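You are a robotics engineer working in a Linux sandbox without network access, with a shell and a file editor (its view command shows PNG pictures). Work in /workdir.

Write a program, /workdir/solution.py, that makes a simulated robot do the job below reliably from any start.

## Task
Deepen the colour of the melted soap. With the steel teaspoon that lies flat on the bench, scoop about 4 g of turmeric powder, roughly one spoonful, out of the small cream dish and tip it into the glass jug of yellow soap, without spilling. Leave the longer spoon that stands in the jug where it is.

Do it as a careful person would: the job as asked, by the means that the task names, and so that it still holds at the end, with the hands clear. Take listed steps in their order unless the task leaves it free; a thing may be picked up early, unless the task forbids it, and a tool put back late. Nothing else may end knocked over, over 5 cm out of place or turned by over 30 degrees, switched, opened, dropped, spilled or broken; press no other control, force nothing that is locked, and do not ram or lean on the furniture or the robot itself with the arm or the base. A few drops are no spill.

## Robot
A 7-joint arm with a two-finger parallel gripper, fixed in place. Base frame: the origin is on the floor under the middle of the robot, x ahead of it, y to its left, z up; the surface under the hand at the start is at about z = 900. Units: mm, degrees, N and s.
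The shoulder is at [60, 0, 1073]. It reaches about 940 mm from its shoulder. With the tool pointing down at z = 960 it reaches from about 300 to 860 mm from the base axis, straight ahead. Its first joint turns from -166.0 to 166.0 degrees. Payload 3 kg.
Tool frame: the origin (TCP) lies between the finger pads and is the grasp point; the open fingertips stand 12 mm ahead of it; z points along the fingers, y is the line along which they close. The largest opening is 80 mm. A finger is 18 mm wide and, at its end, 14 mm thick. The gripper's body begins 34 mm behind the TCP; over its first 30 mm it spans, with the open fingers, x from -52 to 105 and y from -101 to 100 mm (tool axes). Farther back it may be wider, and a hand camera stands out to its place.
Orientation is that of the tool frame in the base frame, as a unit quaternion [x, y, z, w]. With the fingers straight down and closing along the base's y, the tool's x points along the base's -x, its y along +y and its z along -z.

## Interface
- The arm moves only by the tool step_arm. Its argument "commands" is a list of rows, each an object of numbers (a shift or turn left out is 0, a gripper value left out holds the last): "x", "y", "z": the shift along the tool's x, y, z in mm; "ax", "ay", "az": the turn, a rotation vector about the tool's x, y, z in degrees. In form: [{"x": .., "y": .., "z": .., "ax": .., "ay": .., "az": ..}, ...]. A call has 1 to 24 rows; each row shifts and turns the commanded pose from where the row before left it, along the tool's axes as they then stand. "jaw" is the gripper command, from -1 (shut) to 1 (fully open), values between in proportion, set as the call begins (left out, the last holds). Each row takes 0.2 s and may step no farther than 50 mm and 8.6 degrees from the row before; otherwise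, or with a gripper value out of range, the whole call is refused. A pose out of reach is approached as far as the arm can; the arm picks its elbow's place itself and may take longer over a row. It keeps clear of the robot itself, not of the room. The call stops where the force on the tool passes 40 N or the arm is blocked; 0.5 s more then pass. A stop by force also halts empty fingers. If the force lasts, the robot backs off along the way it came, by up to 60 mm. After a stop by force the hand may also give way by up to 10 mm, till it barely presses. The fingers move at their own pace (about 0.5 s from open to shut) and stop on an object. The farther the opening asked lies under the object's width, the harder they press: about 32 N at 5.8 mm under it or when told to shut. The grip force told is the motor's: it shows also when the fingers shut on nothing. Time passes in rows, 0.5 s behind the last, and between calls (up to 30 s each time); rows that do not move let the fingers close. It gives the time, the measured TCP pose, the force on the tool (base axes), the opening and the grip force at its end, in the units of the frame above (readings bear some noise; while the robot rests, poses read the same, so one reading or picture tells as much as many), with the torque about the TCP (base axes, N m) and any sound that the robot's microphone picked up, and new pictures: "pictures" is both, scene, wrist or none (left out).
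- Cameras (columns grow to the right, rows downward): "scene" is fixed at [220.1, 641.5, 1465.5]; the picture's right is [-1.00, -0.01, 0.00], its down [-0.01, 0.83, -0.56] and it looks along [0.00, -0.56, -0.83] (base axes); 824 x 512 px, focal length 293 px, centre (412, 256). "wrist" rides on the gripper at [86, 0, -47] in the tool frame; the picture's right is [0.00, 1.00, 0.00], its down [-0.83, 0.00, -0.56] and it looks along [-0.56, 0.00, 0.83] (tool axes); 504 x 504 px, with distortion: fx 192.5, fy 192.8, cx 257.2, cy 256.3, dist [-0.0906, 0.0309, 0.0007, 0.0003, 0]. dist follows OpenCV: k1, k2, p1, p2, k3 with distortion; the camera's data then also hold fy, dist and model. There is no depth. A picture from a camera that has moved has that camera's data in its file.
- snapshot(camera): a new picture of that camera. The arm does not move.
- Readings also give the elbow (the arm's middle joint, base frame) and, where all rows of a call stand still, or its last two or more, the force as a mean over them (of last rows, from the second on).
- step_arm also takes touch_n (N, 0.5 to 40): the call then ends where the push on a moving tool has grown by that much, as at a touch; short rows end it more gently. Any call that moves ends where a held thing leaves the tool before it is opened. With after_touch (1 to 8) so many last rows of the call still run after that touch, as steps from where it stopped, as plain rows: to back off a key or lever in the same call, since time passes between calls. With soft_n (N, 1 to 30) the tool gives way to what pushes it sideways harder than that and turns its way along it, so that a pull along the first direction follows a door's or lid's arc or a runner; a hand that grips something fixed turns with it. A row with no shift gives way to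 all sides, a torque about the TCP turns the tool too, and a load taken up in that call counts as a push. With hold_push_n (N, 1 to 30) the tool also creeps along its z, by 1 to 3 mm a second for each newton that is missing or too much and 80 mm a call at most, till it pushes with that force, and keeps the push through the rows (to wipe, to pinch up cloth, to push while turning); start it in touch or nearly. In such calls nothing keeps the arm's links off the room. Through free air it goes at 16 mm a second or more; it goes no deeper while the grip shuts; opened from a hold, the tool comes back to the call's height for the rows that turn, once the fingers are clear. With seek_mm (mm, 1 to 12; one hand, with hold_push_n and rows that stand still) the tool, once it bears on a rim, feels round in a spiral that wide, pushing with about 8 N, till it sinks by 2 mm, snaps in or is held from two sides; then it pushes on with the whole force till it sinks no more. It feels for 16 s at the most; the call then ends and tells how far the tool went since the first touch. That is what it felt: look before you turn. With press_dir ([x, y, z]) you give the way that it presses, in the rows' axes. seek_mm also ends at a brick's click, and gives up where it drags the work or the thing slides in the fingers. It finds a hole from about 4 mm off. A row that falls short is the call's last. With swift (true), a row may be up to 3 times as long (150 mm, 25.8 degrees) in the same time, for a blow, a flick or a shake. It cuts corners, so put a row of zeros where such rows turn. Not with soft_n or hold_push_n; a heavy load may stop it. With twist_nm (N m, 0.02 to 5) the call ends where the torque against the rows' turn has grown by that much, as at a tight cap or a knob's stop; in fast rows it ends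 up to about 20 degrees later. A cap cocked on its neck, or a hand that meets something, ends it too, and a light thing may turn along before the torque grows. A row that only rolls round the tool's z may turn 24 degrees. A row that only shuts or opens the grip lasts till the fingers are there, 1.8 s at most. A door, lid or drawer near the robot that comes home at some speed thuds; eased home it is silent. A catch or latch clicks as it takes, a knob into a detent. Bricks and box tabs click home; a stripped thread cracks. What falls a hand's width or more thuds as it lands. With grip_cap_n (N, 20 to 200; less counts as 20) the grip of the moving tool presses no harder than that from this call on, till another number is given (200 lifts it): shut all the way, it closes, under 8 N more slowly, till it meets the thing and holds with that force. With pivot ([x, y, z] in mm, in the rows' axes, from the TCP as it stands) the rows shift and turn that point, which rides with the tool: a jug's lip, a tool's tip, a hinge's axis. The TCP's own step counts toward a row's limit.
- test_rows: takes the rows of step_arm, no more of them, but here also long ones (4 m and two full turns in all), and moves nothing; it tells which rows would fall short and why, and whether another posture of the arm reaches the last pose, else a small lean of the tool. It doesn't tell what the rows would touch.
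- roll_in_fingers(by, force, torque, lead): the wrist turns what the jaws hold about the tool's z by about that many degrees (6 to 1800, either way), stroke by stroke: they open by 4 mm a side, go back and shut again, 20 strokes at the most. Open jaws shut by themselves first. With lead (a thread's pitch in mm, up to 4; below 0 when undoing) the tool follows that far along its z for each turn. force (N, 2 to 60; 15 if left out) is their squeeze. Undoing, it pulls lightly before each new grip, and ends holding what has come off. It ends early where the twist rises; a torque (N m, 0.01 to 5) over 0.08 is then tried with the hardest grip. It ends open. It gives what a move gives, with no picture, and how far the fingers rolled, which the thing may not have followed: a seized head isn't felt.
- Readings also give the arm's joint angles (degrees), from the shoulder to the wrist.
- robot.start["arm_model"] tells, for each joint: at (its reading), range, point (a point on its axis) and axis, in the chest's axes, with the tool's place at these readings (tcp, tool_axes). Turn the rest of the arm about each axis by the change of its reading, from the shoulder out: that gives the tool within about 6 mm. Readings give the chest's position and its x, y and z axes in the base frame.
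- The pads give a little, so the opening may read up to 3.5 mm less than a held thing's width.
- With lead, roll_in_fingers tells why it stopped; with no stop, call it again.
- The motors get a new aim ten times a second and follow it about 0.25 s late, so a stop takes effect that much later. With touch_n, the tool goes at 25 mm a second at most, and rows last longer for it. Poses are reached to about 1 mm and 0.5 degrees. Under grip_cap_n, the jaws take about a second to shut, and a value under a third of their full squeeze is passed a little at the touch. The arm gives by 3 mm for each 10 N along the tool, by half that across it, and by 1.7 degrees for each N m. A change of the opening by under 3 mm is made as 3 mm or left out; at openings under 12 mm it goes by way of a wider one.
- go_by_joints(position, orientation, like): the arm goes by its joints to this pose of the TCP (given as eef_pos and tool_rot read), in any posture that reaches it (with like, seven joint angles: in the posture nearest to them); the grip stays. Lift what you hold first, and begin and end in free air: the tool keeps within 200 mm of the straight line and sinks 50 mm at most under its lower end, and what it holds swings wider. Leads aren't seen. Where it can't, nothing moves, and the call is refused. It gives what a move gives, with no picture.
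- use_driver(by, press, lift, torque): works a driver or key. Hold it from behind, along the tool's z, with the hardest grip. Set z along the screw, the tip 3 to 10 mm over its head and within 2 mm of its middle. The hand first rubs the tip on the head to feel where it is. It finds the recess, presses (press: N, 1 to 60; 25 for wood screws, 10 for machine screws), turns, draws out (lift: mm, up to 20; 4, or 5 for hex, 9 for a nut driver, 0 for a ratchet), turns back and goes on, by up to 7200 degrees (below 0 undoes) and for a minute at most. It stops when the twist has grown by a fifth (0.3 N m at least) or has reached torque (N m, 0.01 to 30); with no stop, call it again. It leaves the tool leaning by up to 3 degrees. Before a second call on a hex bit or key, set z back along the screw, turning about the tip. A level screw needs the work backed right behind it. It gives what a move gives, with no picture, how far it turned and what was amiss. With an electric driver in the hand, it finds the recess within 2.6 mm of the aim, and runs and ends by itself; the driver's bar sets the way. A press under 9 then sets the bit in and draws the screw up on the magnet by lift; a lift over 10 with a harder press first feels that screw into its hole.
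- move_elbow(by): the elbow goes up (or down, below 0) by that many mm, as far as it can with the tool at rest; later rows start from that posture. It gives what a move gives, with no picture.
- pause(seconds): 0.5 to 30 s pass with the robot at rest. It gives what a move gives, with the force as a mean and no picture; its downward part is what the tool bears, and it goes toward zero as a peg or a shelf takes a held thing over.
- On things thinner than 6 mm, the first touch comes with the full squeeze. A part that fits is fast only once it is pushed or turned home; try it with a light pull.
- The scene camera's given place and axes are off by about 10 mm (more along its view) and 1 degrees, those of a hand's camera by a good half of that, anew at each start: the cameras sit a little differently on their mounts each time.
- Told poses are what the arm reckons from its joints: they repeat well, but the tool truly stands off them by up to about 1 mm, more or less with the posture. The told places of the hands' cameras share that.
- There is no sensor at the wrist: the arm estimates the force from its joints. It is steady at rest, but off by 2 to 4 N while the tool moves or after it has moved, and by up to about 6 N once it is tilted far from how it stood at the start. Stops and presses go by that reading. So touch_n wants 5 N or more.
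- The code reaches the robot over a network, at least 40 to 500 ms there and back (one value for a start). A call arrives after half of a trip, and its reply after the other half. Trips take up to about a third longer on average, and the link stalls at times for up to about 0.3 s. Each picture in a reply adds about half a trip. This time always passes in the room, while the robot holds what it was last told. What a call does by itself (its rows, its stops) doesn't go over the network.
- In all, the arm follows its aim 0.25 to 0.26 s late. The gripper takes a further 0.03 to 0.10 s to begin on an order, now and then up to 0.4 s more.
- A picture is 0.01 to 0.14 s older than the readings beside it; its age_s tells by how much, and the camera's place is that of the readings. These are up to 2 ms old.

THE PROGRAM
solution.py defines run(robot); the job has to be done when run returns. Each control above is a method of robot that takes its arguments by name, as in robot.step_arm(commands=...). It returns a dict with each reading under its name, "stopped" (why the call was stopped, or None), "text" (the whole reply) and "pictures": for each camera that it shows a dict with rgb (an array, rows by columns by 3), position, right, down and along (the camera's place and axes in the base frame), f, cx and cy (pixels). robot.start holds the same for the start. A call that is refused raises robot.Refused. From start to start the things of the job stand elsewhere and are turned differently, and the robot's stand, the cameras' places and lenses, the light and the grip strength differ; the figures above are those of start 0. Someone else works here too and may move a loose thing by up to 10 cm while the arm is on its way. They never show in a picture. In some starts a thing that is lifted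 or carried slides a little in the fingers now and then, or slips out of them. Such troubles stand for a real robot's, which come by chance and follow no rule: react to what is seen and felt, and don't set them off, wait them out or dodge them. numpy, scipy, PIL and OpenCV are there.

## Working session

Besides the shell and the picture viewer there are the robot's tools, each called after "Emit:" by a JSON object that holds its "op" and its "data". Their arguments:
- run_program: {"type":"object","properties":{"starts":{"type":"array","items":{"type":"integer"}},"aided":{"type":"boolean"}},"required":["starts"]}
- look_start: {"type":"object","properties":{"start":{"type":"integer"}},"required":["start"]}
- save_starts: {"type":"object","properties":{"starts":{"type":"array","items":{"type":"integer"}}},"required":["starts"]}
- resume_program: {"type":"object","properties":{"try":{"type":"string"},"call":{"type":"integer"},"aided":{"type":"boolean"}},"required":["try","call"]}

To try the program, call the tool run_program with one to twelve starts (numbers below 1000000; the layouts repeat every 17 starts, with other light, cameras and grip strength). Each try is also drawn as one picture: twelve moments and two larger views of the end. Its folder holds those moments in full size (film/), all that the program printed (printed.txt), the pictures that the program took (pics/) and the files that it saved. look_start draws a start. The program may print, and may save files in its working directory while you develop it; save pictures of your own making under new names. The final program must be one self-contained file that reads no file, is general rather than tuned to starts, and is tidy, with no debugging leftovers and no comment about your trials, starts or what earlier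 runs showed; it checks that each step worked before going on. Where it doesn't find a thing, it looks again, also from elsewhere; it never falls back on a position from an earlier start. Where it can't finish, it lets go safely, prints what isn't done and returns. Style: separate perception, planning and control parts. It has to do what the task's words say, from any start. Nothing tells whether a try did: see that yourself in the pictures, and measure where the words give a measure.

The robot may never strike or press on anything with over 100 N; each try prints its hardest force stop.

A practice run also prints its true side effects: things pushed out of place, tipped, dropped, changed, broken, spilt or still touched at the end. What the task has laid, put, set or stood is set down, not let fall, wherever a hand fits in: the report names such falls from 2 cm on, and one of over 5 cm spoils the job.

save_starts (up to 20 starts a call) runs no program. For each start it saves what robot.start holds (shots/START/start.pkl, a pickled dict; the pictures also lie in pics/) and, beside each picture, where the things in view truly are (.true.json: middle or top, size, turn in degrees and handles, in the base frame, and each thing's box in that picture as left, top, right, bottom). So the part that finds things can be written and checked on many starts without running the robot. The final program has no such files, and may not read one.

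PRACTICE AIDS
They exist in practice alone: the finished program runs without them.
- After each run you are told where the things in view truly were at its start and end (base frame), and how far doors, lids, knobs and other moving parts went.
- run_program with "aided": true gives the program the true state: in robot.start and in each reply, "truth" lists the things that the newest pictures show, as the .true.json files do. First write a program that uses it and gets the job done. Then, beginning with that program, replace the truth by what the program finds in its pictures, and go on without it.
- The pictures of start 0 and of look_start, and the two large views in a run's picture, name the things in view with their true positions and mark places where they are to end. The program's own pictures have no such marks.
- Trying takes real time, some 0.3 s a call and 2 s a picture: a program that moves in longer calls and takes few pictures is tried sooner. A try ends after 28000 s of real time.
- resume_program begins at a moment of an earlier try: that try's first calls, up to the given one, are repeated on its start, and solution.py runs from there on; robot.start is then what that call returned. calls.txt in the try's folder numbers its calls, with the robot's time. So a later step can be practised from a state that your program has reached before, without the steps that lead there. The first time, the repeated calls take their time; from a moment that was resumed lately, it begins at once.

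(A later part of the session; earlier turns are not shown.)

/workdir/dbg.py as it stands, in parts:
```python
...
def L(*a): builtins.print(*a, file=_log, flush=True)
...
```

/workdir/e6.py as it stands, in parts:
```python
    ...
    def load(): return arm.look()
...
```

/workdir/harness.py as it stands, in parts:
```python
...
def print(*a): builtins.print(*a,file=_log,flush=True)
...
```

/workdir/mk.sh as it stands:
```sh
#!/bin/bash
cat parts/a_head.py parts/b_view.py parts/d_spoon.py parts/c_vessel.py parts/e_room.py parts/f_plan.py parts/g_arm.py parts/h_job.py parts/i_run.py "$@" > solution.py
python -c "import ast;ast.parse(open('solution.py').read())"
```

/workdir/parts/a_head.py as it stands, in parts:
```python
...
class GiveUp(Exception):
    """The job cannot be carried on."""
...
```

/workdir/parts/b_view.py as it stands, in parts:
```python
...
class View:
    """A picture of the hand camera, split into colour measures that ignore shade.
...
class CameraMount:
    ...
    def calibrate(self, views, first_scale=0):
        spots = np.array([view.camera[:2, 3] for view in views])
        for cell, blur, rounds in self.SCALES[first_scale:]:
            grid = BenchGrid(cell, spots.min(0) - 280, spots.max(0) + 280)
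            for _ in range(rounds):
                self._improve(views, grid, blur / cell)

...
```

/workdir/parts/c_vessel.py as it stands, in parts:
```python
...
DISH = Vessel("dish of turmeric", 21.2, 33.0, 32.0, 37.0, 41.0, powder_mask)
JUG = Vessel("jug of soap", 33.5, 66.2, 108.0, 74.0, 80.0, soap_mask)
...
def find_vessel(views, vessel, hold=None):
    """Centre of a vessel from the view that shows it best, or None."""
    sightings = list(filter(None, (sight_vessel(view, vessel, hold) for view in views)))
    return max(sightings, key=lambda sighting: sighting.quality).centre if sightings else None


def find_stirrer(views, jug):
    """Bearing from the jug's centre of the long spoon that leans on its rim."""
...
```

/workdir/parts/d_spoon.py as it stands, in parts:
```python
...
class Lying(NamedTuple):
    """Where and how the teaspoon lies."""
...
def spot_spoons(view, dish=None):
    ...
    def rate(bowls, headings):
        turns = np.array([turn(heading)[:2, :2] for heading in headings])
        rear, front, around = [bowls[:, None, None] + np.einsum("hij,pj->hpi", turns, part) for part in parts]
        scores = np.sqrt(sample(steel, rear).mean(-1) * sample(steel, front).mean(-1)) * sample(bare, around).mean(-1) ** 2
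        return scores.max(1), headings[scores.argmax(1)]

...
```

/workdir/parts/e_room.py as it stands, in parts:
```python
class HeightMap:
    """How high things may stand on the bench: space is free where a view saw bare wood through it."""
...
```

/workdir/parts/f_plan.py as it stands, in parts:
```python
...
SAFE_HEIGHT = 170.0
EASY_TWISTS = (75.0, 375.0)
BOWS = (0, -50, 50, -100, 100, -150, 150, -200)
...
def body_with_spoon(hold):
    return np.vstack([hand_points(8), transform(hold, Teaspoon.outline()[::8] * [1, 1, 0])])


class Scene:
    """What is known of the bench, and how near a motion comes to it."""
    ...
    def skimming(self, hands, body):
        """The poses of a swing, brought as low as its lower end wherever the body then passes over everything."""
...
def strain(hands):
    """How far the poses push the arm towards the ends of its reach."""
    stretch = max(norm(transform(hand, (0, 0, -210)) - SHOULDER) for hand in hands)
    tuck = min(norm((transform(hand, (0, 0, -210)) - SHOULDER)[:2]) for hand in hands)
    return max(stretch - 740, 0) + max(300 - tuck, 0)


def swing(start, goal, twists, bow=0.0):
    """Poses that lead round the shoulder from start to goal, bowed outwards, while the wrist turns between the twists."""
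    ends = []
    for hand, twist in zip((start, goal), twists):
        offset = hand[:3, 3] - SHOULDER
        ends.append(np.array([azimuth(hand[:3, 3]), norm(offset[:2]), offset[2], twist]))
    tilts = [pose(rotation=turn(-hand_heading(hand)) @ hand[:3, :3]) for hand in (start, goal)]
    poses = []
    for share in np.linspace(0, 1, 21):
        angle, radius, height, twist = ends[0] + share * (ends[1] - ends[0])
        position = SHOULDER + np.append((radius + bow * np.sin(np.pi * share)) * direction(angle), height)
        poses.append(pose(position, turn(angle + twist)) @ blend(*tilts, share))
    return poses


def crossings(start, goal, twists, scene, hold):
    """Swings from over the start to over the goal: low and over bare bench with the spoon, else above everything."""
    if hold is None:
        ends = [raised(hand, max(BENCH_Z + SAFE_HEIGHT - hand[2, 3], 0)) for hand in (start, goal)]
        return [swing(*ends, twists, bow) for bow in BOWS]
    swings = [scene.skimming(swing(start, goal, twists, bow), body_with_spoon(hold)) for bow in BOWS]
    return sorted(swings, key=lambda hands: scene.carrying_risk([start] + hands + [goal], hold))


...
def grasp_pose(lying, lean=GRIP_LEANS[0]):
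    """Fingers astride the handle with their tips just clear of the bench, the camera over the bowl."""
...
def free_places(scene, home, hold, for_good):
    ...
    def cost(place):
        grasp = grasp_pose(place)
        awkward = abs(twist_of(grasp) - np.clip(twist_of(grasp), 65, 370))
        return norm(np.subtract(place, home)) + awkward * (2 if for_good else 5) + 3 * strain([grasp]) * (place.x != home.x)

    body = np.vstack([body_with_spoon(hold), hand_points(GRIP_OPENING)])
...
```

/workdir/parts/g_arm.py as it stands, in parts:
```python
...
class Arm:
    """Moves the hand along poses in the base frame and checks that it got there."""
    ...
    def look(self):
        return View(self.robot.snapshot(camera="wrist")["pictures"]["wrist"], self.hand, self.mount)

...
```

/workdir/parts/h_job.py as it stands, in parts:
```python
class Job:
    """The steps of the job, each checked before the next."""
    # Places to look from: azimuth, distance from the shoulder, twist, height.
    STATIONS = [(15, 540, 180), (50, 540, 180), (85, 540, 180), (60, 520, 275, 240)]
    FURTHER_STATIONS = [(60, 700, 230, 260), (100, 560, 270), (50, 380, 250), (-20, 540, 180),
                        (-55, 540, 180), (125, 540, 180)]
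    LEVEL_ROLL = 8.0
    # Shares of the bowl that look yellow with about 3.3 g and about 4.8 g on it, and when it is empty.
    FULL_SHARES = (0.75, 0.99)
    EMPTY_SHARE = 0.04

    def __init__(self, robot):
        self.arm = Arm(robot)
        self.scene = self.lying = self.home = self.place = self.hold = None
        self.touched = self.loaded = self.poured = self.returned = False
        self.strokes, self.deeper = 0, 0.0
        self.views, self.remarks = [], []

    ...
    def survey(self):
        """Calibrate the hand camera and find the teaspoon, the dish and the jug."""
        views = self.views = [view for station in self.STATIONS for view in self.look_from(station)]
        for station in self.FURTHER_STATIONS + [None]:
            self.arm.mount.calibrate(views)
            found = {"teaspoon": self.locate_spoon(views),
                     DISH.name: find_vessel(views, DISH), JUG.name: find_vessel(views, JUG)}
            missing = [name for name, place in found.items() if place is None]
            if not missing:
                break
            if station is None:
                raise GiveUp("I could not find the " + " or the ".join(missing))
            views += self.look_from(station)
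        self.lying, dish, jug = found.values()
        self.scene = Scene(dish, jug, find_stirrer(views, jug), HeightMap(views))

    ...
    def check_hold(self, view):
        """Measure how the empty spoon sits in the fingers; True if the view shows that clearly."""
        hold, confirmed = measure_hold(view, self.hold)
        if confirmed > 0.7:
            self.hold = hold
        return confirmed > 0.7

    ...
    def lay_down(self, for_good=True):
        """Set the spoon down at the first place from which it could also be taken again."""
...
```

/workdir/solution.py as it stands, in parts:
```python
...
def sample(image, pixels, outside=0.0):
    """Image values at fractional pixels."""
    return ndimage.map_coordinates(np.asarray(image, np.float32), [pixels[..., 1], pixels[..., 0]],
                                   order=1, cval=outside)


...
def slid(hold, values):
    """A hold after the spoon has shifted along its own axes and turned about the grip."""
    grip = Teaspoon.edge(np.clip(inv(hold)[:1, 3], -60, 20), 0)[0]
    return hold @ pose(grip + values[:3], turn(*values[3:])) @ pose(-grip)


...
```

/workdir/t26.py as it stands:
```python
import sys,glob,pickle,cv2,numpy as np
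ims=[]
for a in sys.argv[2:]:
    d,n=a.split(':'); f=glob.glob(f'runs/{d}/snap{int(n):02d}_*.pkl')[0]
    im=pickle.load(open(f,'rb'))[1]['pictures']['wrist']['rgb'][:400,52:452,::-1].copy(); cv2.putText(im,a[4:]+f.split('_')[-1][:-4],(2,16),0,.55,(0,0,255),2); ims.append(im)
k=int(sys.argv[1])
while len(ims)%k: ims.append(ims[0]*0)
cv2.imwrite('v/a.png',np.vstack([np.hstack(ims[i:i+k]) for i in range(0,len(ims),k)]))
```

```bash
cd /workdir && python rep.py 035; cat runs/035*/printed.txt
```

```text
232(L11) agr0.91 st42 A+-2 g6.4 tw275 [-6.9 -0.4 -13.2] [-0.2 8.1 0. ] q0.94 p0.96 tw265 [-8.2 -0.9 -16.7] [-0.3 7.9 -0.1] q0.70 p0.00 [-6.2 -0.9 -17.5] [-0.2 10.7 1.6] q0.96 lay search spoon_
238(L0) agr0.95 st42 search A+16 touch err [0.1 0.4 3.6] level_ A+-3 g6.2 tw75 [2.4 -1.2 -0.2] [-0.1 0. -1.9] q0.97 p0.74 [1.6 -1.7 -0. ] [-0.3 -0.2 -2.4] q0.96 p0.00 tw85 [2.2 -1.6 0. ] [-0.3 -0.3 -2.4] q0.97 p0.86 tw265 [0.4 -0.4 -3.8] [-0.4 8.2 -1. ] q0.66 p0.00 [0.1 -0.7 0.1] [-0.2 -0.4 -1.8] q0.94 lay search spoon_
239(L1) agr0.96 st42 search A+-15 touch err [-0.1 0.2 3.3] level_ A+-3 g6.2 SLIP search spoon_! A+-15 touch err [0.1 0.2 3.3] level_ A+-1 g6.2 tw345 [-0.1 -0.5 0.6] [-0.5 -0.5 -2.9] q0.99 p0.72 SHORT t138.3 n20 [345.8 529.7 1037.1] err [-12.8 -12.8 -3. ] o 6.2 F [-1.9, [-0.3 0.1 -0.9] [-0.1 0.4 -2.3] q0.89 p0.13 tw335 [0.1 -0.1 -0.1] [-0.1 -0.2 -1.8] q0.93 p0.80 tw265 [-15. 1. -18.2] [0.5 12.8 4. ] q0.65 p0.05 [-14.8 1. -16.4] [0.1 8.4 5. ] q0.67 p0.05 [-14.8 0.9 -17.5] [0.2 10.5 5. ] q0.67 p0.05 [-13.3 0.5 -16.8] [0.1 10. 5.8] q0.94 lay search spoon_
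240(L2) agr0.91 st42 search A+14 touch err [-0.3 0.5 3.3] level_ A+-2 g6.4 SLIP search spoon_! A+-2 g6.4 tw85 [-0.4 -1.7 -4.7] [-0.3 2.8 1.5] q0.98 p1.00 [-9.2 -1.5 -16.2] [-0.1 10.1 4. ] q0.97 p0.00 tw75 [-9. -1.5 -16. ] [-0.1 9.8 4. ] q0.96 p0.86 tw265 [-12.9 1.6 -25.5] [1. 16.5 0.6] q0.67 p0.00 [-15.8 -1.2 -31.6] [-0. 20.7 0. ] q0.96 lay search spoon_
241(L3) agr0.91 st42 A+-2 g6.3 tw275 [-0.8 -1.3 0.7] [-0.5 -0.4 -1. ] q0.97 p0.81 tw265 [-0.7 -1. 1.5] [-0.4 -2.2 0.4] q0.62 p0.00 [-0.3 -0.6 1.3] [-0.3 -0.8 -2.1] q0.97 lay search spoon_
242(L4) agr0.84 st42 search x*16 A+-15 SHORT t62.7 n4 [127.8 449.8 942. ] err [-8.1 32.6 5.2] o 23.8 F [0.6, 1.5,  level_ x x A+-17 touch err [0. 0.4 3.2] level_ A+-4 g6.5 tw275 [0.3 -1.4 1.3] [-0.1 -0.9 0.3] q0.98 p0.96 tw265 [1.3 -1.5 -3.1] [-0.1 5. -0.8] q0.49 p0.00 [-0.4 -0.2 0.1] [0.1 -0.2 -3.1] q0.97 lay search spoon_
243(L5) agr0.97 st45 A+-2 g6.6 tw275 [2.3 -0.1 1. ] [-0.6 -0.7 -1.6] q0.97 p0.90 tw265 [2.2 0.1 -0.7] [-0.3 1.8 -0.7] q0.57 p0.00 [0.4 -0.8 1.3] [-0.4 -1. -0.5] q0.84 lay search spoon_
244(L6) agr0.96 st48 A+-3 g6.3 SLIP search spoon_ A+-15 touch err [0. 0.3 3.5] level_ A+-3 g6.3 SLIP search spoon_ A+-3 g6.3 tw275 [0.6 -0.9 0. ] [-0.1 -0. -1.8] q0.97 p0.85 tw275 [-11.6 -1.4 -10.9] [-0.4 7.1 1.3] q0.62 p0.03 [-16.1 -0.5 -14.9] [-0.1 9.1 -1.3] q0.94 lay search spoon_
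245(L7) agr0.94 st48 A+-3 g6.2 tw275 [0.3 -1.6 0. ] [-0.3 -0. -1.6] q0.96 p0.96 tw275 [-0.2 -1.6 1.7] [-0.3 -2.5 -2.5] q0.58 p0.01 [0.1 -0.6 -0.6] [-0.4 0.2 -1.9] q0.89 lay search spoon_
246(L8) agr0.97 st357 search A+-15 touch err [0. 0. 3.5] level_ A+1 g6.4 tw365 [-1.3 1.1 0.7] [0.2 -0.5 -0.5] q0.97 p0.90 tw245 [-0.6 -1.2 -3.4] [-0.6 3.3 1.5] q0.56 p0.00 [0.4 -1.2 -0.4] [-0.1 0. 1.6] q0.99 lay search spoon_
Note: a little turmeric clings to the teaspoon.
```

```bash
cd /workdir && ls runs/035_start239/*tipout* runs/035_start244/*tipout* | xargs -n1 basename | tr '\n' ' '; n=$(ls runs/035_start239/*tipout* | sed -E 's/.*snap([0-9]+).*/035_start239:\1/'); m=$(ls runs/035_start244/*tipout* | sed -E 's/.*snap([0-9]+).*/035_start244:\1/'); l=$(ls runs/035_start239/*laydown* | sed -E 's/.*snap([0-9]+).*/035_start239:\1/'); python t26.py 3 $n $l $m
```

```text
snap19_tipout.pkl snap24_tipout.pkl snap25_tipout.pkl snap26_tipout.pkl snap20_tipout.pkl 
```

View /workdir/v/a.png

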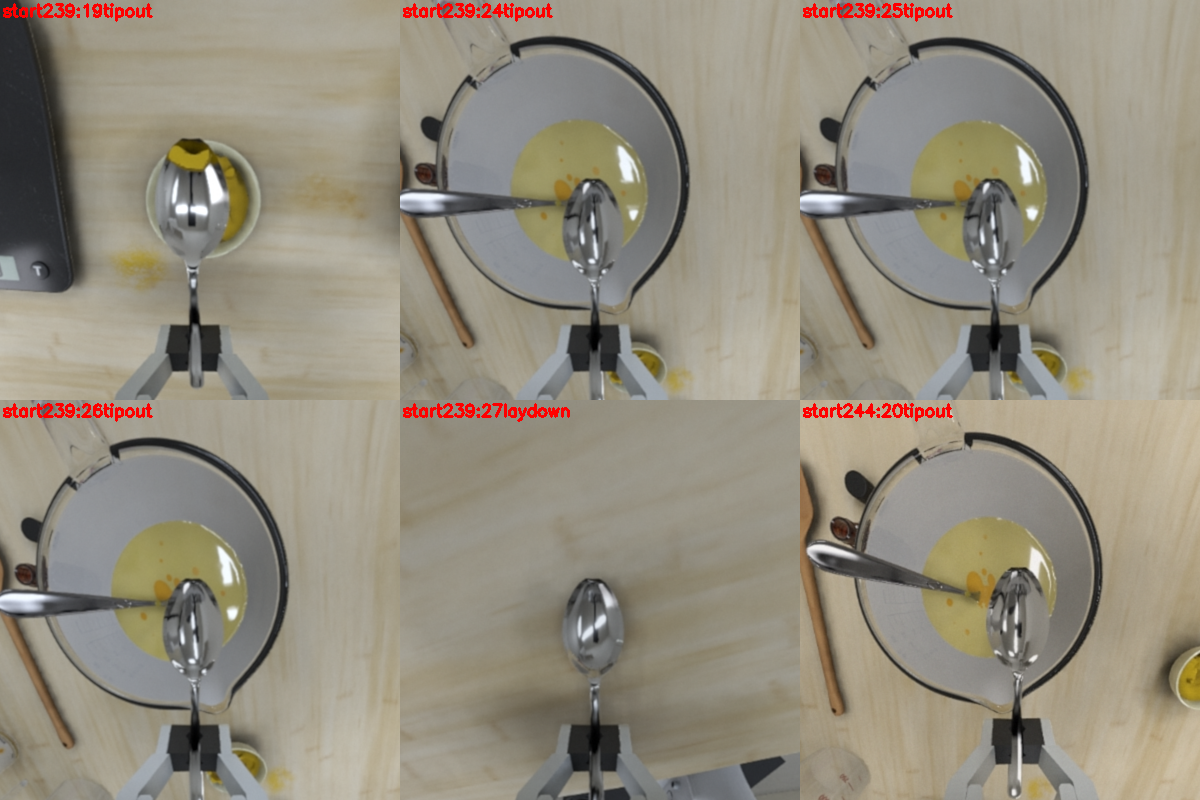

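```bash
cd /workdir && python - <<'E'
p='parts/h_job.py'; s=open(p).read()
s=s.replace("EMPTY_SHARE = 0.04","EMPTY_SHARE = 0.08")
open(p,'w').write(s)
p='parts/f_plan.py'; s=open(p).read()
s=s.replace('''    swings = [scene.skimming(swing(start, goal, twists, bow), body_with_spoon(hold)) for bow in BOWS]
''','''    sagging = body_with_spoon(slid(hold, np.array([0, 0, 0, 0, SAG, 0])))
    swings = [scene.skimming(swing(start, goal, twists, bow), sagging) for bow in BOWS]
''')
s=s.replace('''EASY_TWISTS =''','''# Degrees by which a carried spoon may droop in the fingers and still pass over things.
SAG = 12.0
EASY_TWISTS =''')
open(p,'w').write(s)
E
./mk.sh; python -m pyflakes solution.py 2>&1 | head; awk 'length>120{print FILENAME":"FNR": "length}' parts/*.py; python - <<'E'
import ast,re,collections
src=open('/workdir/solution.py').read(); t=ast.parse(src)
names=collections.Counter(re.findall(r'[A-Za-z_][A-Za-z_0-9]*',src))
defs=[n.name for n in ast.walk(t) if isinstance(n,(ast.FunctionDef,ast.ClassDef))]
defs+=[x.id for n in ast.walk(t) if isinstance(n,ast.Assign) for tg in n.targets for x in ast.walk(tg) if isinstance(x,ast.Name)]
defs+=[x.attr for n in ast.walk(t) if isinstance(n,ast.Assign) for tg in n.targets for x in ast.walk(tg) if isinstance(x,ast.Attribute)]
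print([d for d in set(defs) if names[d]<2]); print('agreement',names['agreement'])
E
```

```text
python3.13: No module named pyflakes
parts/d_spoon.py:100: 123
parts/f_plan.py:116: 122
parts/f_plan.py:268: 124
[]
agreement 2
```

```bash
cd /workdir && python - <<'E'
p='parts/d_spoon.py'; s=open(p).read()
s=s.replace('''        scores = np.sqrt(sample(steel, rear).mean(-1) * sample(steel, front).mean(-1)) * sample(bare, around).mean(-1) ** 2
''','''        scores = (np.sqrt(sample(steel, rear).mean(-1) * sample(steel, front).mean(-1))
                  * sample(bare, around).mean(-1) ** 2)
''')
open(p,'w').write(s)
p='parts/f_plan.py'; s=open(p).read()
s=s.replace('''"""Poses that lead round the shoulder from start to goal, bowed outwards, while the wrist turns between the twists."""''','''"""Poses round the shoulder from start to goal, bowed outwards, while the wrist turns between the twists."""''')
s=s.replace('''        return norm(np.subtract(place, home)) + awkward * (2 if for_good else 5) + 3 * strain([grasp]) * (place.x != home.x)
''','''        stretch = strain([grasp]) if place.x != home.x else 0
        return norm(np.subtract(place, home)) + awkward * (2 if for_good else 5) + 3 * stretch
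''')
open(p,'w').write(s)
p='parts/h_job.py'; s=open(p).read()
s=s.replace('''            if not missing:
                break
''','''            if not missing and (self.arm.mount.agreement > 0.6 or station is None):
                break
''')
s=s.replace('''"""Calibrate the hand camera and find the teaspoon, the dish and the jug."""''','''"""Calibrate the hand camera and find the teaspoon, the dish and the jug, with more views if need be."""''')
open(p,'w').write(s)
E
./mk.sh; awk 'length>120{print FILENAME":"FNR": "length}' parts/*.py; grep -n -i -E "debug|trial |start [0-9]|run [0-9]|truth|open\(|pickle" solution.py; tail -22 solution.py; rm -rf parts_bak4; cp -r parts parts_bak4; md5sum solution.py
```

```text
419:        values = least_squares(lambda trial: np.append(gaps(trial) * clarity, (trial - start) / spread),
472:    pixels = view.project([transform(view.hand @ trial, outline) for trial in holds])
                self.arm.lower_to(raised(self.arm.aim, BENCH_Z + 15 - self.arm.aim[2, 3]))
                self.arm.release()
        with suppress(*failures):
            self.arm.rise(SAFE_HEIGHT + 50)


def run(robot):
    job = Job(robot)
    for _ in range(2):
        try:
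            job.carry_out()
            break
        except (GiveUp, robot.Refused) as reason:
            print(f"Stopped: {reason}.")
        finally:
            job.withdraw()
    if not job.poured:
        print("Not done: no turmeric has gone into the jug.")
    if job.home is not None and not job.returned:
        print("Not done: the teaspoon may not be back in its place.")
    for remark in job.remarks:
        print(f"Note: {remark}.")
0bcb0d92e87dc6ed90b97399b9e64d69  solution.py
```

Emit:
{"op": "run_program", "data": {"starts": [1009,1010,1011,1012,1013,1014,1015,1016,1017,1018]}}

```text
start 1009: the program ran to its end; ended at 91 s after 52 calls; force stops 0; side effects: none; picture: runs/036_start1009/film.png
truly, at the start (base frame, mm): teaspoon middle [8.0, 571.0, 907.0], turned 110.0 degrees; small dish middle [305.0, 337.0, 916.0], turned -38.0 degrees; glass measuring jug middle [558.0, 461.0, 954.0], turned 151.0 degrees; kitchen scale tare button middle [208.0, 675.0, 919.0], slid to -0.0 (shut 0.0, open 2.0)
truly, at the end (base frame, mm): teaspoon middle [-17.0, 634.0, 907.0], turned 110.0 degrees; small dish middle [305.0, 337.0, 916.0], turned -38.0 degrees; glass measuring jug middle [558.0, 461.0, 954.0], turned 151.0 degrees; kitchen scale tare button middle [208.0, 675.0, 919.0], slid to -0.0 (shut 0.0, open 2.0); kitchen scale middle [230.0, 774.0, 909.0], turned -45.0 degrees
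truly, parts that move: kitchen scale tare button slides from 0 (shut) to 2 (open) mm: -0 at the start, -0 to -0 on the way, -0 at the end; spray button slides from 0 (shut) to 6 (open) mm: -0 at the start, -0 to -0 on the way, -0 at the end; microwave time dial turns from 0 (shut) to 330 (open) degrees: 0 at the start, 0 to 0 on the way, 0 at the end

start 1010: the program ran to its end; ended at 103 s after 60 calls; force stops 0; side effects: none; picture: runs/036_start1010/film.png
truly, at the start (base frame, mm): teaspoon middle [-11.0, 514.0, 907.0], turned 103.0 degrees; small dish middle [241.0, 360.0, 916.0], turned -134.0 degrees; glass measuring jug middle [523.0, 426.0, 954.0], turned 151.0 degrees; stirring spoon middle [531.0, 460.0, 965.0], turned -147.0 degrees; soap mould middle [658.0, 198.0, 914.0], turned -45.0 degrees
truly, at the end (base frame, mm): teaspoon middle [-11.0, 515.0, 907.0], turned 103.0 degrees; small dish middle [241.0, 360.0, 916.0], turned -134.0 degrees; glass measuring jug middle [523.0, 426.0, 954.0], turned 151.0 degrees; kitchen scale tare button middle [173.0, 639.0, 919.0], slid to -0.0 (shut 0.0, open 2.0); kitchen scale middle [194.0, 739.0, 909.0], turned -45.0 degrees
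truly, parts that move: spray button slides from 0 (shut) to 6 (open) mm: -0 at the start, -0 to -0 on the way, -0 at the end; kitchen scale tare button slides from 0 (shut) to 2 (open) mm: -0 at the start, -0 to -0 on the way, -0 at the end; microwave time dial turns from 0 (shut) to 330 (open) degrees: 0 at the start, 0 to 0 on the way, 0 at the end; microwave start button slides from 0 (shut) to 2 (open) mm: -0 at the start, -0 to -0 on the way, -0 at the end

start 1011: the program ran to its end; ended at 101 s after 47 calls; force stops 0; side effects: none; picture: runs/036_start1011/film.png
truly, at the start (base frame, mm): teaspoon middle [338.0, 352.0, 907.0], turned -150.0 degrees; small dish middle [599.0, 216.0, 916.0], turned 22.0 degrees; glass measuring jug middle [671.0, -69.0, 954.0], turned 106.0 degrees; kitchen scale tare button middle [574.0, 330.0, 919.0], slid to -0.0 (shut 0.0, open 2.0)
truly, at the end (base frame, mm): teaspoon middle [338.0, 352.0, 907.0], turned -149.0 degrees; small dish middle [599.0, 216.0, 916.0], turned 22.0 degrees; glass measuring jug middle [671.0, -69.0, 954.0], turned 106.0 degrees; kitchen scale tare button middle [574.0, 330.0, 919.0], slid to -0.0 (shut 0.0, open 2.0); kitchen scale middle [660.0, 385.0, 909.0], turned -90.0 degrees; microwave start button middle [672.0, 599.0, 946.0], slid to -0.0 (shut 0.0, open 2.0)
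truly, parts that move: kitchen scale tare button slides from 0 (shut) to 2 (open) mm: -0 at the start, -0 to -0 on the way, -0 at the end; microwave time dial turns from 0 (shut) to 330 (open) degrees: 0 at the start, 0 to 0 on the way, 0 at the end; microwave start button slides from 0 (shut) to 2 (open) mm: -0 at the start, -0 to -0 on the way, -0 at the end; microwave stop button slides from 0 (shut) to 2 (open) mm: -0 at the start, -0 to -0 on the way, -0 at the end; spray button slides from 0 (shut) to 6 (open) mm: -0 at the start, -0 to -0 on the way, -0 at the end

start 1012: the program ran to its end; ended at 195 s after 111 calls; force stops 0; side effects: none; picture: runs/036_start1012/film.png
truly, at the start (base frame, mm): teaspoon middle [57.0, 576.0, 907.0], turned -132.0 degrees; small dish middle [406.0, 329.0, 916.0], turned -85.0 degrees; glass measuring jug middle [558.0, 461.0, 954.0], turned 152.0 degrees; kitchen scale tare button middle [208.0, 675.0, 919.0], slid to -0.0 (shut 0.0, open 2.0)
truly, at the end (base frame, mm): teaspoon middle [54.0, 519.0, 907.0], turned -135.0 degrees; small dish middle [406.0, 329.0, 916.0], turned -85.0 degrees; glass measuring jug middle [558.0, 461.0, 954.0], turned 152.0 degrees; kitchen scale tare button middle [208.0, 675.0, 919.0], slid to -0.0 (shut 0.0, open 2.0); kitchen scale middle [230.0, 774.0, 909.0], turned -45.0 degrees
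truly, parts that move: kitchen scale tare button slides from 0 (shut) to 2 (open) mm: -0 at the start, -0 to -0 on the way, -0 at the end; spray button slides from 0 (shut) to 6 (open) mm: -0 at the start, -0 to -0 on the way, -0 at the end; microwave start button slides from 0 (shut) to 2 (open) mm: -0 at the start, -0 to -0 on the way, -0 at the end; microwave stop button slides from 0 (shut) to 2 (open) mm: -0 at the start, -0 to -0 on the way, -0 at the end

start 1013: the program ran to its end; ended at 71 s after 45 calls; force stops 0; side effects: none; picture: runs/036_start1013/film.png
truly, at the start (base frame, mm): teaspoon middle [-10.0, 581.0, 907.0], turned -40.0 degrees; small dish middle [234.0, 535.0, 916.0], turned -156.0 degrees; glass measuring jug middle [487.0, 461.0, 954.0], turned 151.0 degrees; kitchen scale tare button middle [137.0, 675.0, 919.0], slid to -0.0 (shut 0.0, open 2.0); stirring spoon middle [496.0, 495.0, 965.0], turned -147.0 degrees; kitchen scale middle [159.0, 774.0, 909.0], turned -45.0 degrees
truly, at the end (base frame, mm): teaspoon middle [-10.0, 581.0, 907.0], turned -40.0 degrees; small dish middle [234.0, 535.0, 916.0], turned -156.0 degrees; glass measuring jug middle [487.0, 461.0, 954.0], turned 151.0 degrees; kitchen scale tare button middle [137.0, 675.0, 919.0], slid to -0.0 (shut 0.0, open 2.0); kitchen scale middle [159.0, 774.0, 909.0], turned -45.0 degrees; microwave time dial middle [-6.0, 943.0, 1046.0], turned to 0.0 degrees (shut 0.0, open 330.0); microwave start button middle [16.0, 934.0, 946.0], slid to -0.0 (shut 0.0, open 2.0); microwave stop button middle [-15.0, 965.0, 946.0], slid to -0.0 (shut 0.0, open 2.0)
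truly, parts that move: kitchen scale tare button slides from 0 (shut) to 2 (open) mm: -0 at the start, -0 to -0 on the way, -0 at the end; spray button slides from 0 (shut) to 6 (open) mm: -0 at the start, -0 to -0 on the way, -0 at the end; microwave time dial turns from 0 (shut) to 330 (open) degrees: 0 at the start, 0 to 0 on the way, 0 at the end; microwave start button slides from 0 (shut) to 2 (open) mm: -0 at the start, -0 to -0 on the way, -0 at the end; microwave stop button slides from 0 (shut) to 2 (open) mm: -0 at the start, -0 to -0 on the way, -0 at the end

start 1014: the program ran to its end; ended at 80 s after 46 calls; force stops 0; side effects: none; picture: runs/036_start1014/film.png
truly, at the start (base frame, mm): teaspoon middle [173.0, 556.0, 907.0], turned 177.0 degrees; small dish middle [175.0, 376.0, 916.0], turned 77.0 degrees; glass measuring jug middle [558.0, 461.0, 954.0], turned 151.0 degrees; stirring spoon middle [567.0, 495.0, 965.0], turned -147.0 degrees; kitchen scale tare button middle [208.0, 675.0, 919.0], slid to -0.0 (shut 0.0, open 2.0)
truly, at the end (base frame, mm): teaspoon middle [173.0, 557.0, 907.0], turned 176.0 degrees; small dish middle [175.0, 376.0, 916.0], turned 77.0 degrees; glass measuring jug middle [558.0, 461.0, 954.0], turned 151.0 degrees; kitchen scale tare button middle [208.0, 675.0, 919.0], slid to -0.0 (shut 0.0, open 2.0); kitchen scale middle [230.0, 774.0, 909.0], turned -45.0 degrees; stirring spoon middle [567.0, 495.0, 965.0], turned -147.0 degrees; cube of soap base middle [365.0, 899.0, 916.0], turned -45.0 degrees; cube of soap base middle [342.0, 920.0, 916.0], turned -39.0 degrees
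truly, parts that move: kitchen scale tare button slides from 0 (shut) to 2 (open) mm: -0 at the start, -0 to -0 on the way, -0 at the end; spray button slides from 0 (shut) to 6 (open) mm: -0 at the start, -0 to -0 on the way, -0 at the end; microwave time dial turns from 0 (shut) to 330 (open) degrees: 0 at the start, 0 to 0 on the way, 0 at the end

start 1015: the program ran to its end; ended at 77 s after 45 calls; force stops 0; side effects: none; picture: runs/036_start1015/film.png
truly, at the start (base frame, mm): teaspoon middle [234.0, 264.0, 907.0], turned -24.0 degrees; small dish middle [251.0, 402.0, 916.0], turned -90.0 degrees; glass measuring jug middle [558.0, 390.0, 954.0], turned 152.0 degrees; kitchen scale tare button middle [208.0, 604.0, 919.0], slid to -0.0 (shut 0.0, open 2.0)
truly, at the end (base frame, mm): teaspoon middle [234.0, 264.0, 907.0], turned -24.0 degrees; small dish middle [251.0, 402.0, 916.0], turned -90.0 degrees; glass measuring jug middle [558.0, 390.0, 954.0], turned 152.0 degrees; kitchen scale tare button middle [208.0, 604.0, 919.0], slid to -0.0 (shut 0.0, open 2.0); stirring spoon middle [567.0, 425.0, 965.0], turned -147.0 degrees
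truly, parts that move: kitchen scale tare button slides from 0 (shut) to 2 (open) mm: -0 at the start, -0 to -0 on the way, -0 at the end; spray button slides from 0 (shut) to 6 (open) mm: -0 at the start, -0 to -0 on the way, -0 at the end; microwave time dial turns from 0 (shut) to 330 (open) degrees: 0 at the start, 0 to 0 on the way, 0 at the end; microwave start button slides from 0 (shut) to 2 (open) mm: -0 at the start, -0 to -0 on the way, -0 at the end; microwave stop button slides from 0 (shut) to 2 (open) mm: -0 at the start, -0 to -0 on the way, -0 at the end

start 1016: the program ran to its end; ended at 86 s after 56 calls; force stops 0; side effects: none; picture: runs/036_start1016/film.png
truly, at the start (base frame, mm): teaspoon middle [62.0, 508.0, 907.0], turned 117.0 degrees; small dish middle [484.0, 592.0, 916.0], turned 62.0 degrees; glass measuring jug middle [593.0, 426.0, 954.0], turned 151.0 degrees; stirring spoon middle [602.0, 460.0, 965.0], turned -147.0 degrees; kitchen scale tare button middle [243.0, 639.0, 919.0], slid to -0.0 (shut 0.0, open 2.0)
truly, at the end (base frame, mm): teaspoon middle [115.0, 459.0, 907.0], turned 102.0 degrees; small dish middle [484.0, 592.0, 916.0], turned 62.0 degrees; glass measuring jug middle [593.0, 426.0, 954.0], turned 151.0 degrees; kitchen scale tare button middle [243.0, 639.0, 919.0], slid to -0.0 (shut 0.0, open 2.0); kitchen scale middle [265.0, 739.0, 909.0], turned -45.0 degrees
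truly, parts that move: kitchen scale tare button slides from 0 (shut) to 2 (open) mm: -0 at the start, -0 to -0 on the way, -0 at the end; spray button slides from 0 (shut) to 6 (open) mm: -0 at the start, -0 to -0 on the way, -0 at the end; microwave start button slides from 0 (shut) to 2 (open) mm: -0 at the start, -0 to -0 on the way, -0 at the end

start 1017: the program ran to its end; ended at 233 s after 579 calls; force stops 0; side effects: teaspoon tipped; picture: runs/036_start1017/film.png
truly, at the start (base frame, mm): teaspoon middle [52.0, 692.0, 907.0], turned -78.0 degrees; small dish middle [329.0, 709.0, 916.0], turned 79.0 degrees; glass measuring jug middle [558.0, 532.0, 954.0], turned 152.0 degrees
truly, at the end (base frame, mm): teaspoon middle [484.0, 552.0, 965.0], turned -67.0 degrees; small dish middle [329.0, 709.0, 916.0], turned 79.0 degrees; glass measuring jug middle [558.0, 532.0, 954.0], turned 152.0 degrees
truly, parts that move: kitchen scale tare button slides from 0 (shut) to 2 (open) mm: -0 at the start, -0 to -0 on the way, -0 at the end; microwave time dial turns from 0 (shut) to 330 (open) degrees: 0 at the start, 0 to 0 on the way, 0 at the end; microwave start button slides from 0 (shut) to 2 (open) mm: -0 at the start, -0 to -0 on the way, -0 at the end; microwave stop button slides from 0 (shut) to 2 (open) mm: -0 at the start, -0 to -0 on the way, -0 at the end
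Stopped: the hand cannot get at the teaspoon's place.
Stopped: I could not find the teaspoon.
Not done: the teaspoon may not be back in its place.

start 1018: the program ran to its end; ended at 75 s after 45 calls; force stops 0; side effects: none; picture: runs/036_start1018/film.png
truly, at the start (base frame, mm): teaspoon middle [275.0, 482.0, 907.0], turned 34.0 degrees; small dish middle [384.0, 315.0, 916.0], turned -23.0 degrees; glass measuring jug middle [523.0, 426.0, 954.0], turned 151.0 degrees; soap mould middle [658.0, 198.0, 914.0], turned -45.0 degrees; stirring spoon middle [531.0, 460.0, 965.0], turned -147.0 degrees; soap mould middle [728.0, 269.0, 914.0], turned -45.0 degrees; soap mould middle [746.0, 110.0, 914.0], turned -45.0 degrees; lemongrass oil bottle middle [609.0, 485.0, 939.0], turned -35.0 degrees; soap mould middle [817.0, 180.0, 914.0], turned -45.0 degrees; spray button middle [806.0, 417.0, 1035.0], slid to -0.0 (shut 0.0, open 6.0); black bottle cap middle [675.0, 466.0, 908.0], turned -45.0 degrees; alcohol spray bottle middle [806.0, 417.0, 961.0], turned -45.0 degrees
truly, at the end (base frame, mm): teaspoon middle [274.0, 482.0, 907.0], turned 34.0 degrees; small dish middle [384.0, 315.0, 916.0], turned -23.0 degrees; glass measuring jug middle [523.0, 426.0, 954.0], turned 151.0 degrees; kitchen scale tare button middle [173.0, 639.0, 919.0], slid to -0.0 (shut 0.0, open 2.0); stirring spoon middle [531.0, 460.0, 965.0], turned -147.0 degrees; kitchen scale middle [194.0, 739.0, 909.0], turned -45.0 degrees; lemongrass oil bottle middle [609.0, 485.0, 939.0], turned -35.0 degrees; melting jug middle [481.0, 806.0, 972.0], turned -15.0 degrees
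truly, parts that move: spray button slides from 0 (shut) to 6 (open) mm: -0 at the start, -0 to -0 on the way, -0 at the end; kitchen scale tare button slides from 0 (shut) to 2 (open) mm: -0 at the start, -0 to -0 on the way, -0 at the end; microwave time dial turns from 0 (shut) to 330 (open) degrees: 0 at the start, 0 to 0 on the way, 0 at the end; microwave start button slides from 0 (shut) to 2 (open) mm: -0 at the start, -0 to -0 on the way, -0 at the end
```

```bash
cd /workdir && ls runs/036_start1017 runs/036_start1017/pics | head -60 | tr '\n' ' '; grep -v test_rows runs/036_start1017/calls.txt | cut -c1-160 | sed -n 18,50p; grep -n test_rows runs/036_start1017/calls.txt | sed -n '8,14p' | cut -c1-200
```

```text
runs/036_start1017: calls.txt film film.png pics printed.txt solution.py  runs/036_start1017/pics: 000_scene.json 000_scene.png 000_wrist.json 000_wrist.png 003_wrist.json 003_wrist.png 007_wrist.json 007_wrist.png 010_wrist.json 010_wrist.png 014_wrist.json 014_wrist.png 019_wrist.json 019_wrist.png 022_wrist.json 022_wrist.png 030_wrist.json 030_wrist.png 035_wrist.json 035_wrist.png 038_wrist.json 038_wrist.png 050_wrist.json 050_wrist.png 053_wrist.json 053_wrist.png 060_wrist.json 060_wrist.png 063_wrist.json 063_wrist.png 067_wrist.json 067_wrist.png 072_wrist.json 072_wrist.png 078_wrist.json 078_wrist.png 576_wrist.json 576_wrist.png 579_wrist.json 579_wrist.png 582_wrist.json 582_wrist.png 585_wrist.json 585_wrist.png 589_wrist.json 589_wrist.png 592_wrist.json 592_wrist.png 596_wrist.json 596_wrist.png 600_wrist.json 24 36.0 s step_arm
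25 36.1 s snapshot
26 37.4 s step_arm
28 39.0 s step_arm
29 39.1 s snapshot
30 45.0 s step_arm
31 45.1 s snapshot
32 47.4 s step_arm
33 48.4 s step_arm
34 50.0 s step_arm
35 52.5 s step_arm
36 54.3 s step_arm
37 55.7 s step_arm
38 56.8 s step_arm
40 58.9 s step_arm
41 59.0 s snapshot
42 64.9 s step_arm
43 65.1 s snapshot
44 68.2 s step_arm
45 69.2 s step_arm
46 70.8 s step_arm
48 73.7 s step_arm
49 73.8 s snapshot
50 76.4 s step_arm
51 76.5 s snapshot
52 82.2 s step_arm
53 83.6 s step_arm
54 83.8 s snapshot
55 85.9 s step_arm
57 89.3 s step_arm
58 89.4 s snapshot
59 94.4 s step_arm
60 96.0 s step_arm
39:39 56.9 s test_rows
47:47 71.0 s test_rows
56:56 86.1 s test_rows
63:63 102.0 s test_rows
64:64 102.2 s test_rows
65:65 102.3 s test_rows
66:66 102.4 s test_rows
```

View /workdir/runs/036_start1017/film.png

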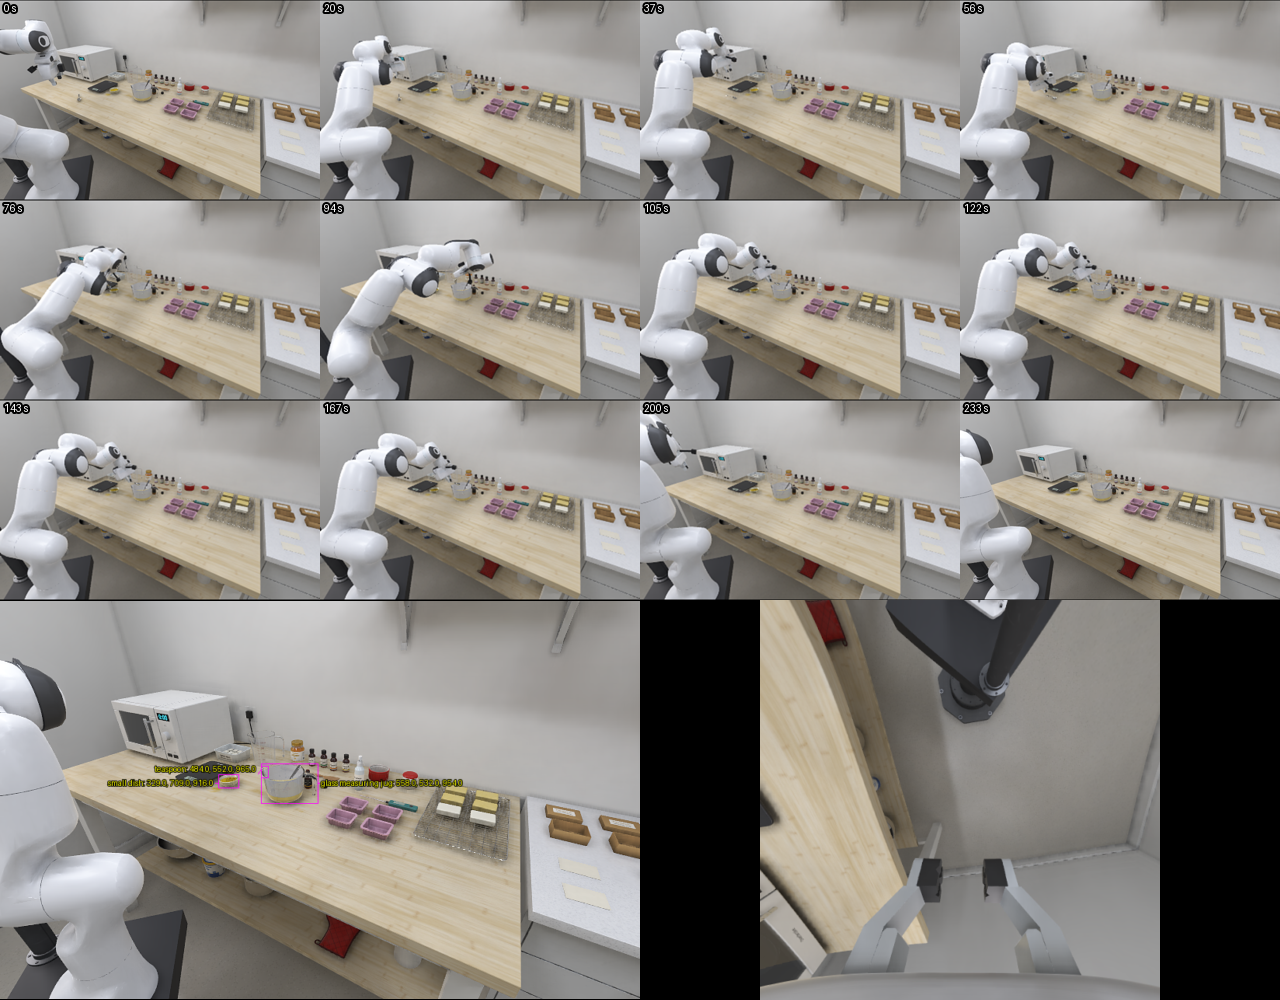

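```bash
cd /workdir && sed -n 60,64p runs/036_start1017/calls.txt; cat runs/036_start1017/pics/003_wrist.json | head -c 600; cat > e8.py <<'E'

import json
from PIL import Image
def _setup(job, d, names, home):
    views = []
    for n in names:
        pic = json.load(open(f'/workdir/runs/{d}/pics/{n}_wrist.json')); pic['rgb'] = np.array(Image.open(f'/workdir/runs/{d}/pics/{n}_wrist.png').convert('RGB'))
        views.append(View(pic, np.eye(4), job.arm.mount))
    job.views = views; job.arm.mount.calibrate(views)
    jug = find_vessel(views, JUG)
    job.scene = Scene(find_vessel(views, DISH), jug, find_stirrer(views, jug), HeightMap(views))
    job.home = job.place = home; job.touched = job.poured = job.arm.holding = True
    job.hold = inv(grasp_pose(Lying())) @ Lying().pose
def run(robot):
    job = Job(robot)
    _setup(job, '036_start1017', ['003', '007', '010', '014'], Lying(52, 692, -78))
    L(robot.start['text'])
    job.check_hold(job.arm.look())
    n = [0]
    can = Arm.can_follow
    def few(self, poses):
        n[0] += 1
        if n[0] > 24: raise GiveUp('enough')
        return can(self, poses)
    Arm.can_follow = few
    try: job.lay_down()
    except GiveUp as e: print(e)
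E
./mk.sh dbg.py e8.py
```

```text
60 96.0 s step_arm
61 99.5 s step_arm
62 99.7 s snapshot
63 102.0 s test_rows
64 102.2 s test_rows
{"position": [512.5, 121.3, 1268.4], "right": [-0.253, 0.9675, -0.002], "down": [0.9131, 0.2394, 0.33], "along": [0.3198, 0.0816, -0.9439], "f": 192.5, "cx": 257.2, "cy": 256.3, "fy": 192.8, "dist": [-0.0906, 0.0309, 0.0007, 0.0003, 0], "model": "radial", "age_s": 0.021}
```

Emit:
{"op": "resume_program", "data": {"try": "036_start1017", "call": 61, "aided": true}}

```text
start 1017: the program ran to its end; ended at 107 s after 25 calls; force stops 0; side effects: teaspoon is still touched; picture: runs/037_start1017/film.png
truly, at the start (base frame, mm): teaspoon middle [52.0, 692.0, 907.0], turned -78.0 degrees; small dish middle [329.0, 709.0, 916.0], turned 79.0 degrees; glass measuring jug middle [558.0, 532.0, 954.0], turned 152.0 degrees
truly, at the end (base frame, mm): teaspoon middle [470.0, 561.0, 1037.0], turned -37.0 degrees; small dish middle [329.0, 709.0, 916.0], turned 79.0 degrees; glass measuring jug middle [558.0, 532.0, 954.0], turned 152.0 degrees; stirring spoon middle [567.0, 566.0, 965.0], turned -147.0 degrees; lemongrass oil bottle middle [644.0, 592.0, 939.0], turned -35.0 degrees; black bottle cap middle [710.0, 573.0, 908.0], turned -45.0 degrees; wooden spatula middle [675.0, 718.0, 906.0], turned -43.0 degrees; melting jug middle [516.0, 912.0, 972.0], turned -15.0 degrees; black bottle cap middle [717.0, 817.0, 974.0], turned -55.0 degrees; lavender oil bottle middle [717.0, 817.0, 939.0], turned -55.0 degrees; soap mould middle [693.0, 304.0, 914.0], turned -45.0 degrees; kitchen scale middle [229.0, 845.0, 909.0], turned -45.0 degrees; black bottle cap middle [767.0, 784.0, 974.0], turned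 -47.0 degrees; black bottle cap middle [799.0, 735.0, 974.0], turned -39.0 degrees; soap mould middle [764.0, 375.0, 914.0], turned -45.0 degrees; lid middle [664.0, 898.0, 992.0], turned -35.0 degrees
truly, parts that move: kitchen scale tare button slides from 0 (shut) to 2 (open) mm: -0 at the start, -0 to -0 on the way, -0 at the end; microwave time dial turns from 0 (shut) to 330 (open) degrees: 0 at the start, 0 to 0 on the way, 0 at the end; spray button slides from 0 (shut) to 6 (open) mm: -0 at the start, -0 to -0 on the way, -0 at the end
enough
```

```bash
cd /workdir && cat runs/037*/printed.txt; cut -c1-330 runs/037*/log.txt | head -30
```

```text
enough
t: 99.5
eef_pos: [458.0, 569.4, 1051.1]
tool_rot: [0.918, -0.305, 0.239, 0.089]
force: [-2.5, 1.3, 0.0]
ft_torque: [-0.08, -0.43, -0.08]
opening: 5.9
finger_force: 20.8
joint angles: [61.6, 31.1, 1.3, 79.1, -30.3, 78.2, -71.9]
elbow: [168.8, 206.9, 1300.8]
joints allow a turn about the tool's z of: [200.0, -140.0]
chest position: [0.0, -0.1, 1072.8]
chest axes: [[1.0, 0.0001, 0.0], [-0.0001, 1.0, 0.0], [0.0, 0.0, 1.0]]
  look 0 run ('teasp', [470.0, 561.0, 1037.0], -37.0, 8) ('small', [329.0, 709.0, 916.0], 79.0, 0)
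measure_hold tip [-19.3  -1.8 -40.5] ypr [-0.5 27.5 -1.4] q0.72
   NOGO 10 twist 268->192 would fall short: row 6, 7, 8, 9, 10 (row 6: the arm is stretched; short by 85.0 mm and 5.0 degrees; no clear posture reaches the last pose from here)
   NOGO 10 twist 268->192 would fall short: row 6, 7, 8, 9, 10 (row 6: the arm is stretched; short by 96.0 mm and 8.0 degrees; no clear posture reaches the last pose from here)
   NOGO 10 twist 268->192 would fall short: row 5, 6, 7, 8, 9, 10 (row 5: the arm is stretched; short by 31.0 mm and 3.0 degrees; no clear posture reaches the last pose from here)
   NOGO 10 twist 268->192 would fall short: row 6, 7, 8, 9, 10 (row 6: the arm is stretched; short by 85.0 mm and 4.0 degrees; no clear posture reaches the last pose from here)
   NOGO 10 twist 268->192 would fall short: row 4, 5, 6, 7, 8, 9, 10 (row 4: the arm is stretched; short by 41.0 mm and 4.0 degrees; no clear posture reaches the last pose from here)
   NOGO 10 twist 268->192 would fall short: row 3, 4, 5, 6, 7, 8, 9, 10 (row 3: the arm is stretched; short by 67.0 mm and 6.0 degrees; no clear posture reaches the last pose from here)
   NOGO 10 twist 268->192 would fall short: row 2, 3, 4, 5, 6, 7, 8, 9, 10 (row 2: the arm is stretched; short by 19.0 mm and 1.0 degrees; no clear posture reaches the last pose from here)
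   NOGO 10 twist 268->192 would fall short: row 2, 3, 4, 5, 6, 7, 8, 9, 10 (row 2: the arm is stretched; short by 48.0 mm and 3.0 degrees; no clear posture reaches the last pose from here)
   NOGO 10 twist 268->177 would fall short: row 6, 7, 8, 9, 10 (row 6: the arm is stretched; short by 73.0 mm and 6.0 degrees; no clear posture reaches the last pose from here)
   NOGO 10 twist 268->177 would fall short: row 6, 7, 8, 9, 10 (row 6: the arm is stretched; short by 83.0 mm and 8.0 degrees; no clear posture reaches the last pose from here)
   NOGO 10 twist 268->177 would fall short: row 6, 7, 8, 9, 10 (row 6: the arm is stretched; short by 105.0 mm and 12.0 degrees; no clear posture reaches the last pose from here)
   NOGO 10 twist 268->177 would fall short: row 5, 6, 7, 8, 9, 10 (row 5: the arm is stretched; short by 52.0 mm and 7.0 degrees; no clear posture reaches the last pose from here)
   NOGO 10 twist 268->177 would fall short: row 4, 5, 6, 7, 8, 9, 10 (row 4: the arm is stretched; short by 67.0 mm and 9.0 degrees; no clear posture reaches the last pose from here)
   NOGO 10 twist 268->177 would fall short: row 3, 4, 5, 6, 7, 8, 9, 10 (row 3: the arm is stretched; short by 82.0 mm and 10.0 degrees; no clear posture reaches the last pose from here)
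   NOGO 10 twist 268->177 would fall short: row 2, 3, 4, 5, 6, 7, 8, 9, 10 (row 2: the arm is stretched; short by 24.0 mm and 3.0 degrees; no clear posture reaches the last pose from here)
   NOGO 10 twist 268->177 would fall short: row 2, 3, 4, 5, 6, 7, 8, 9, 10 (row 2: the arm is stretched; short by 51.0 mm and 5.0 degrees; no clear posture reaches the last pose from here)
```

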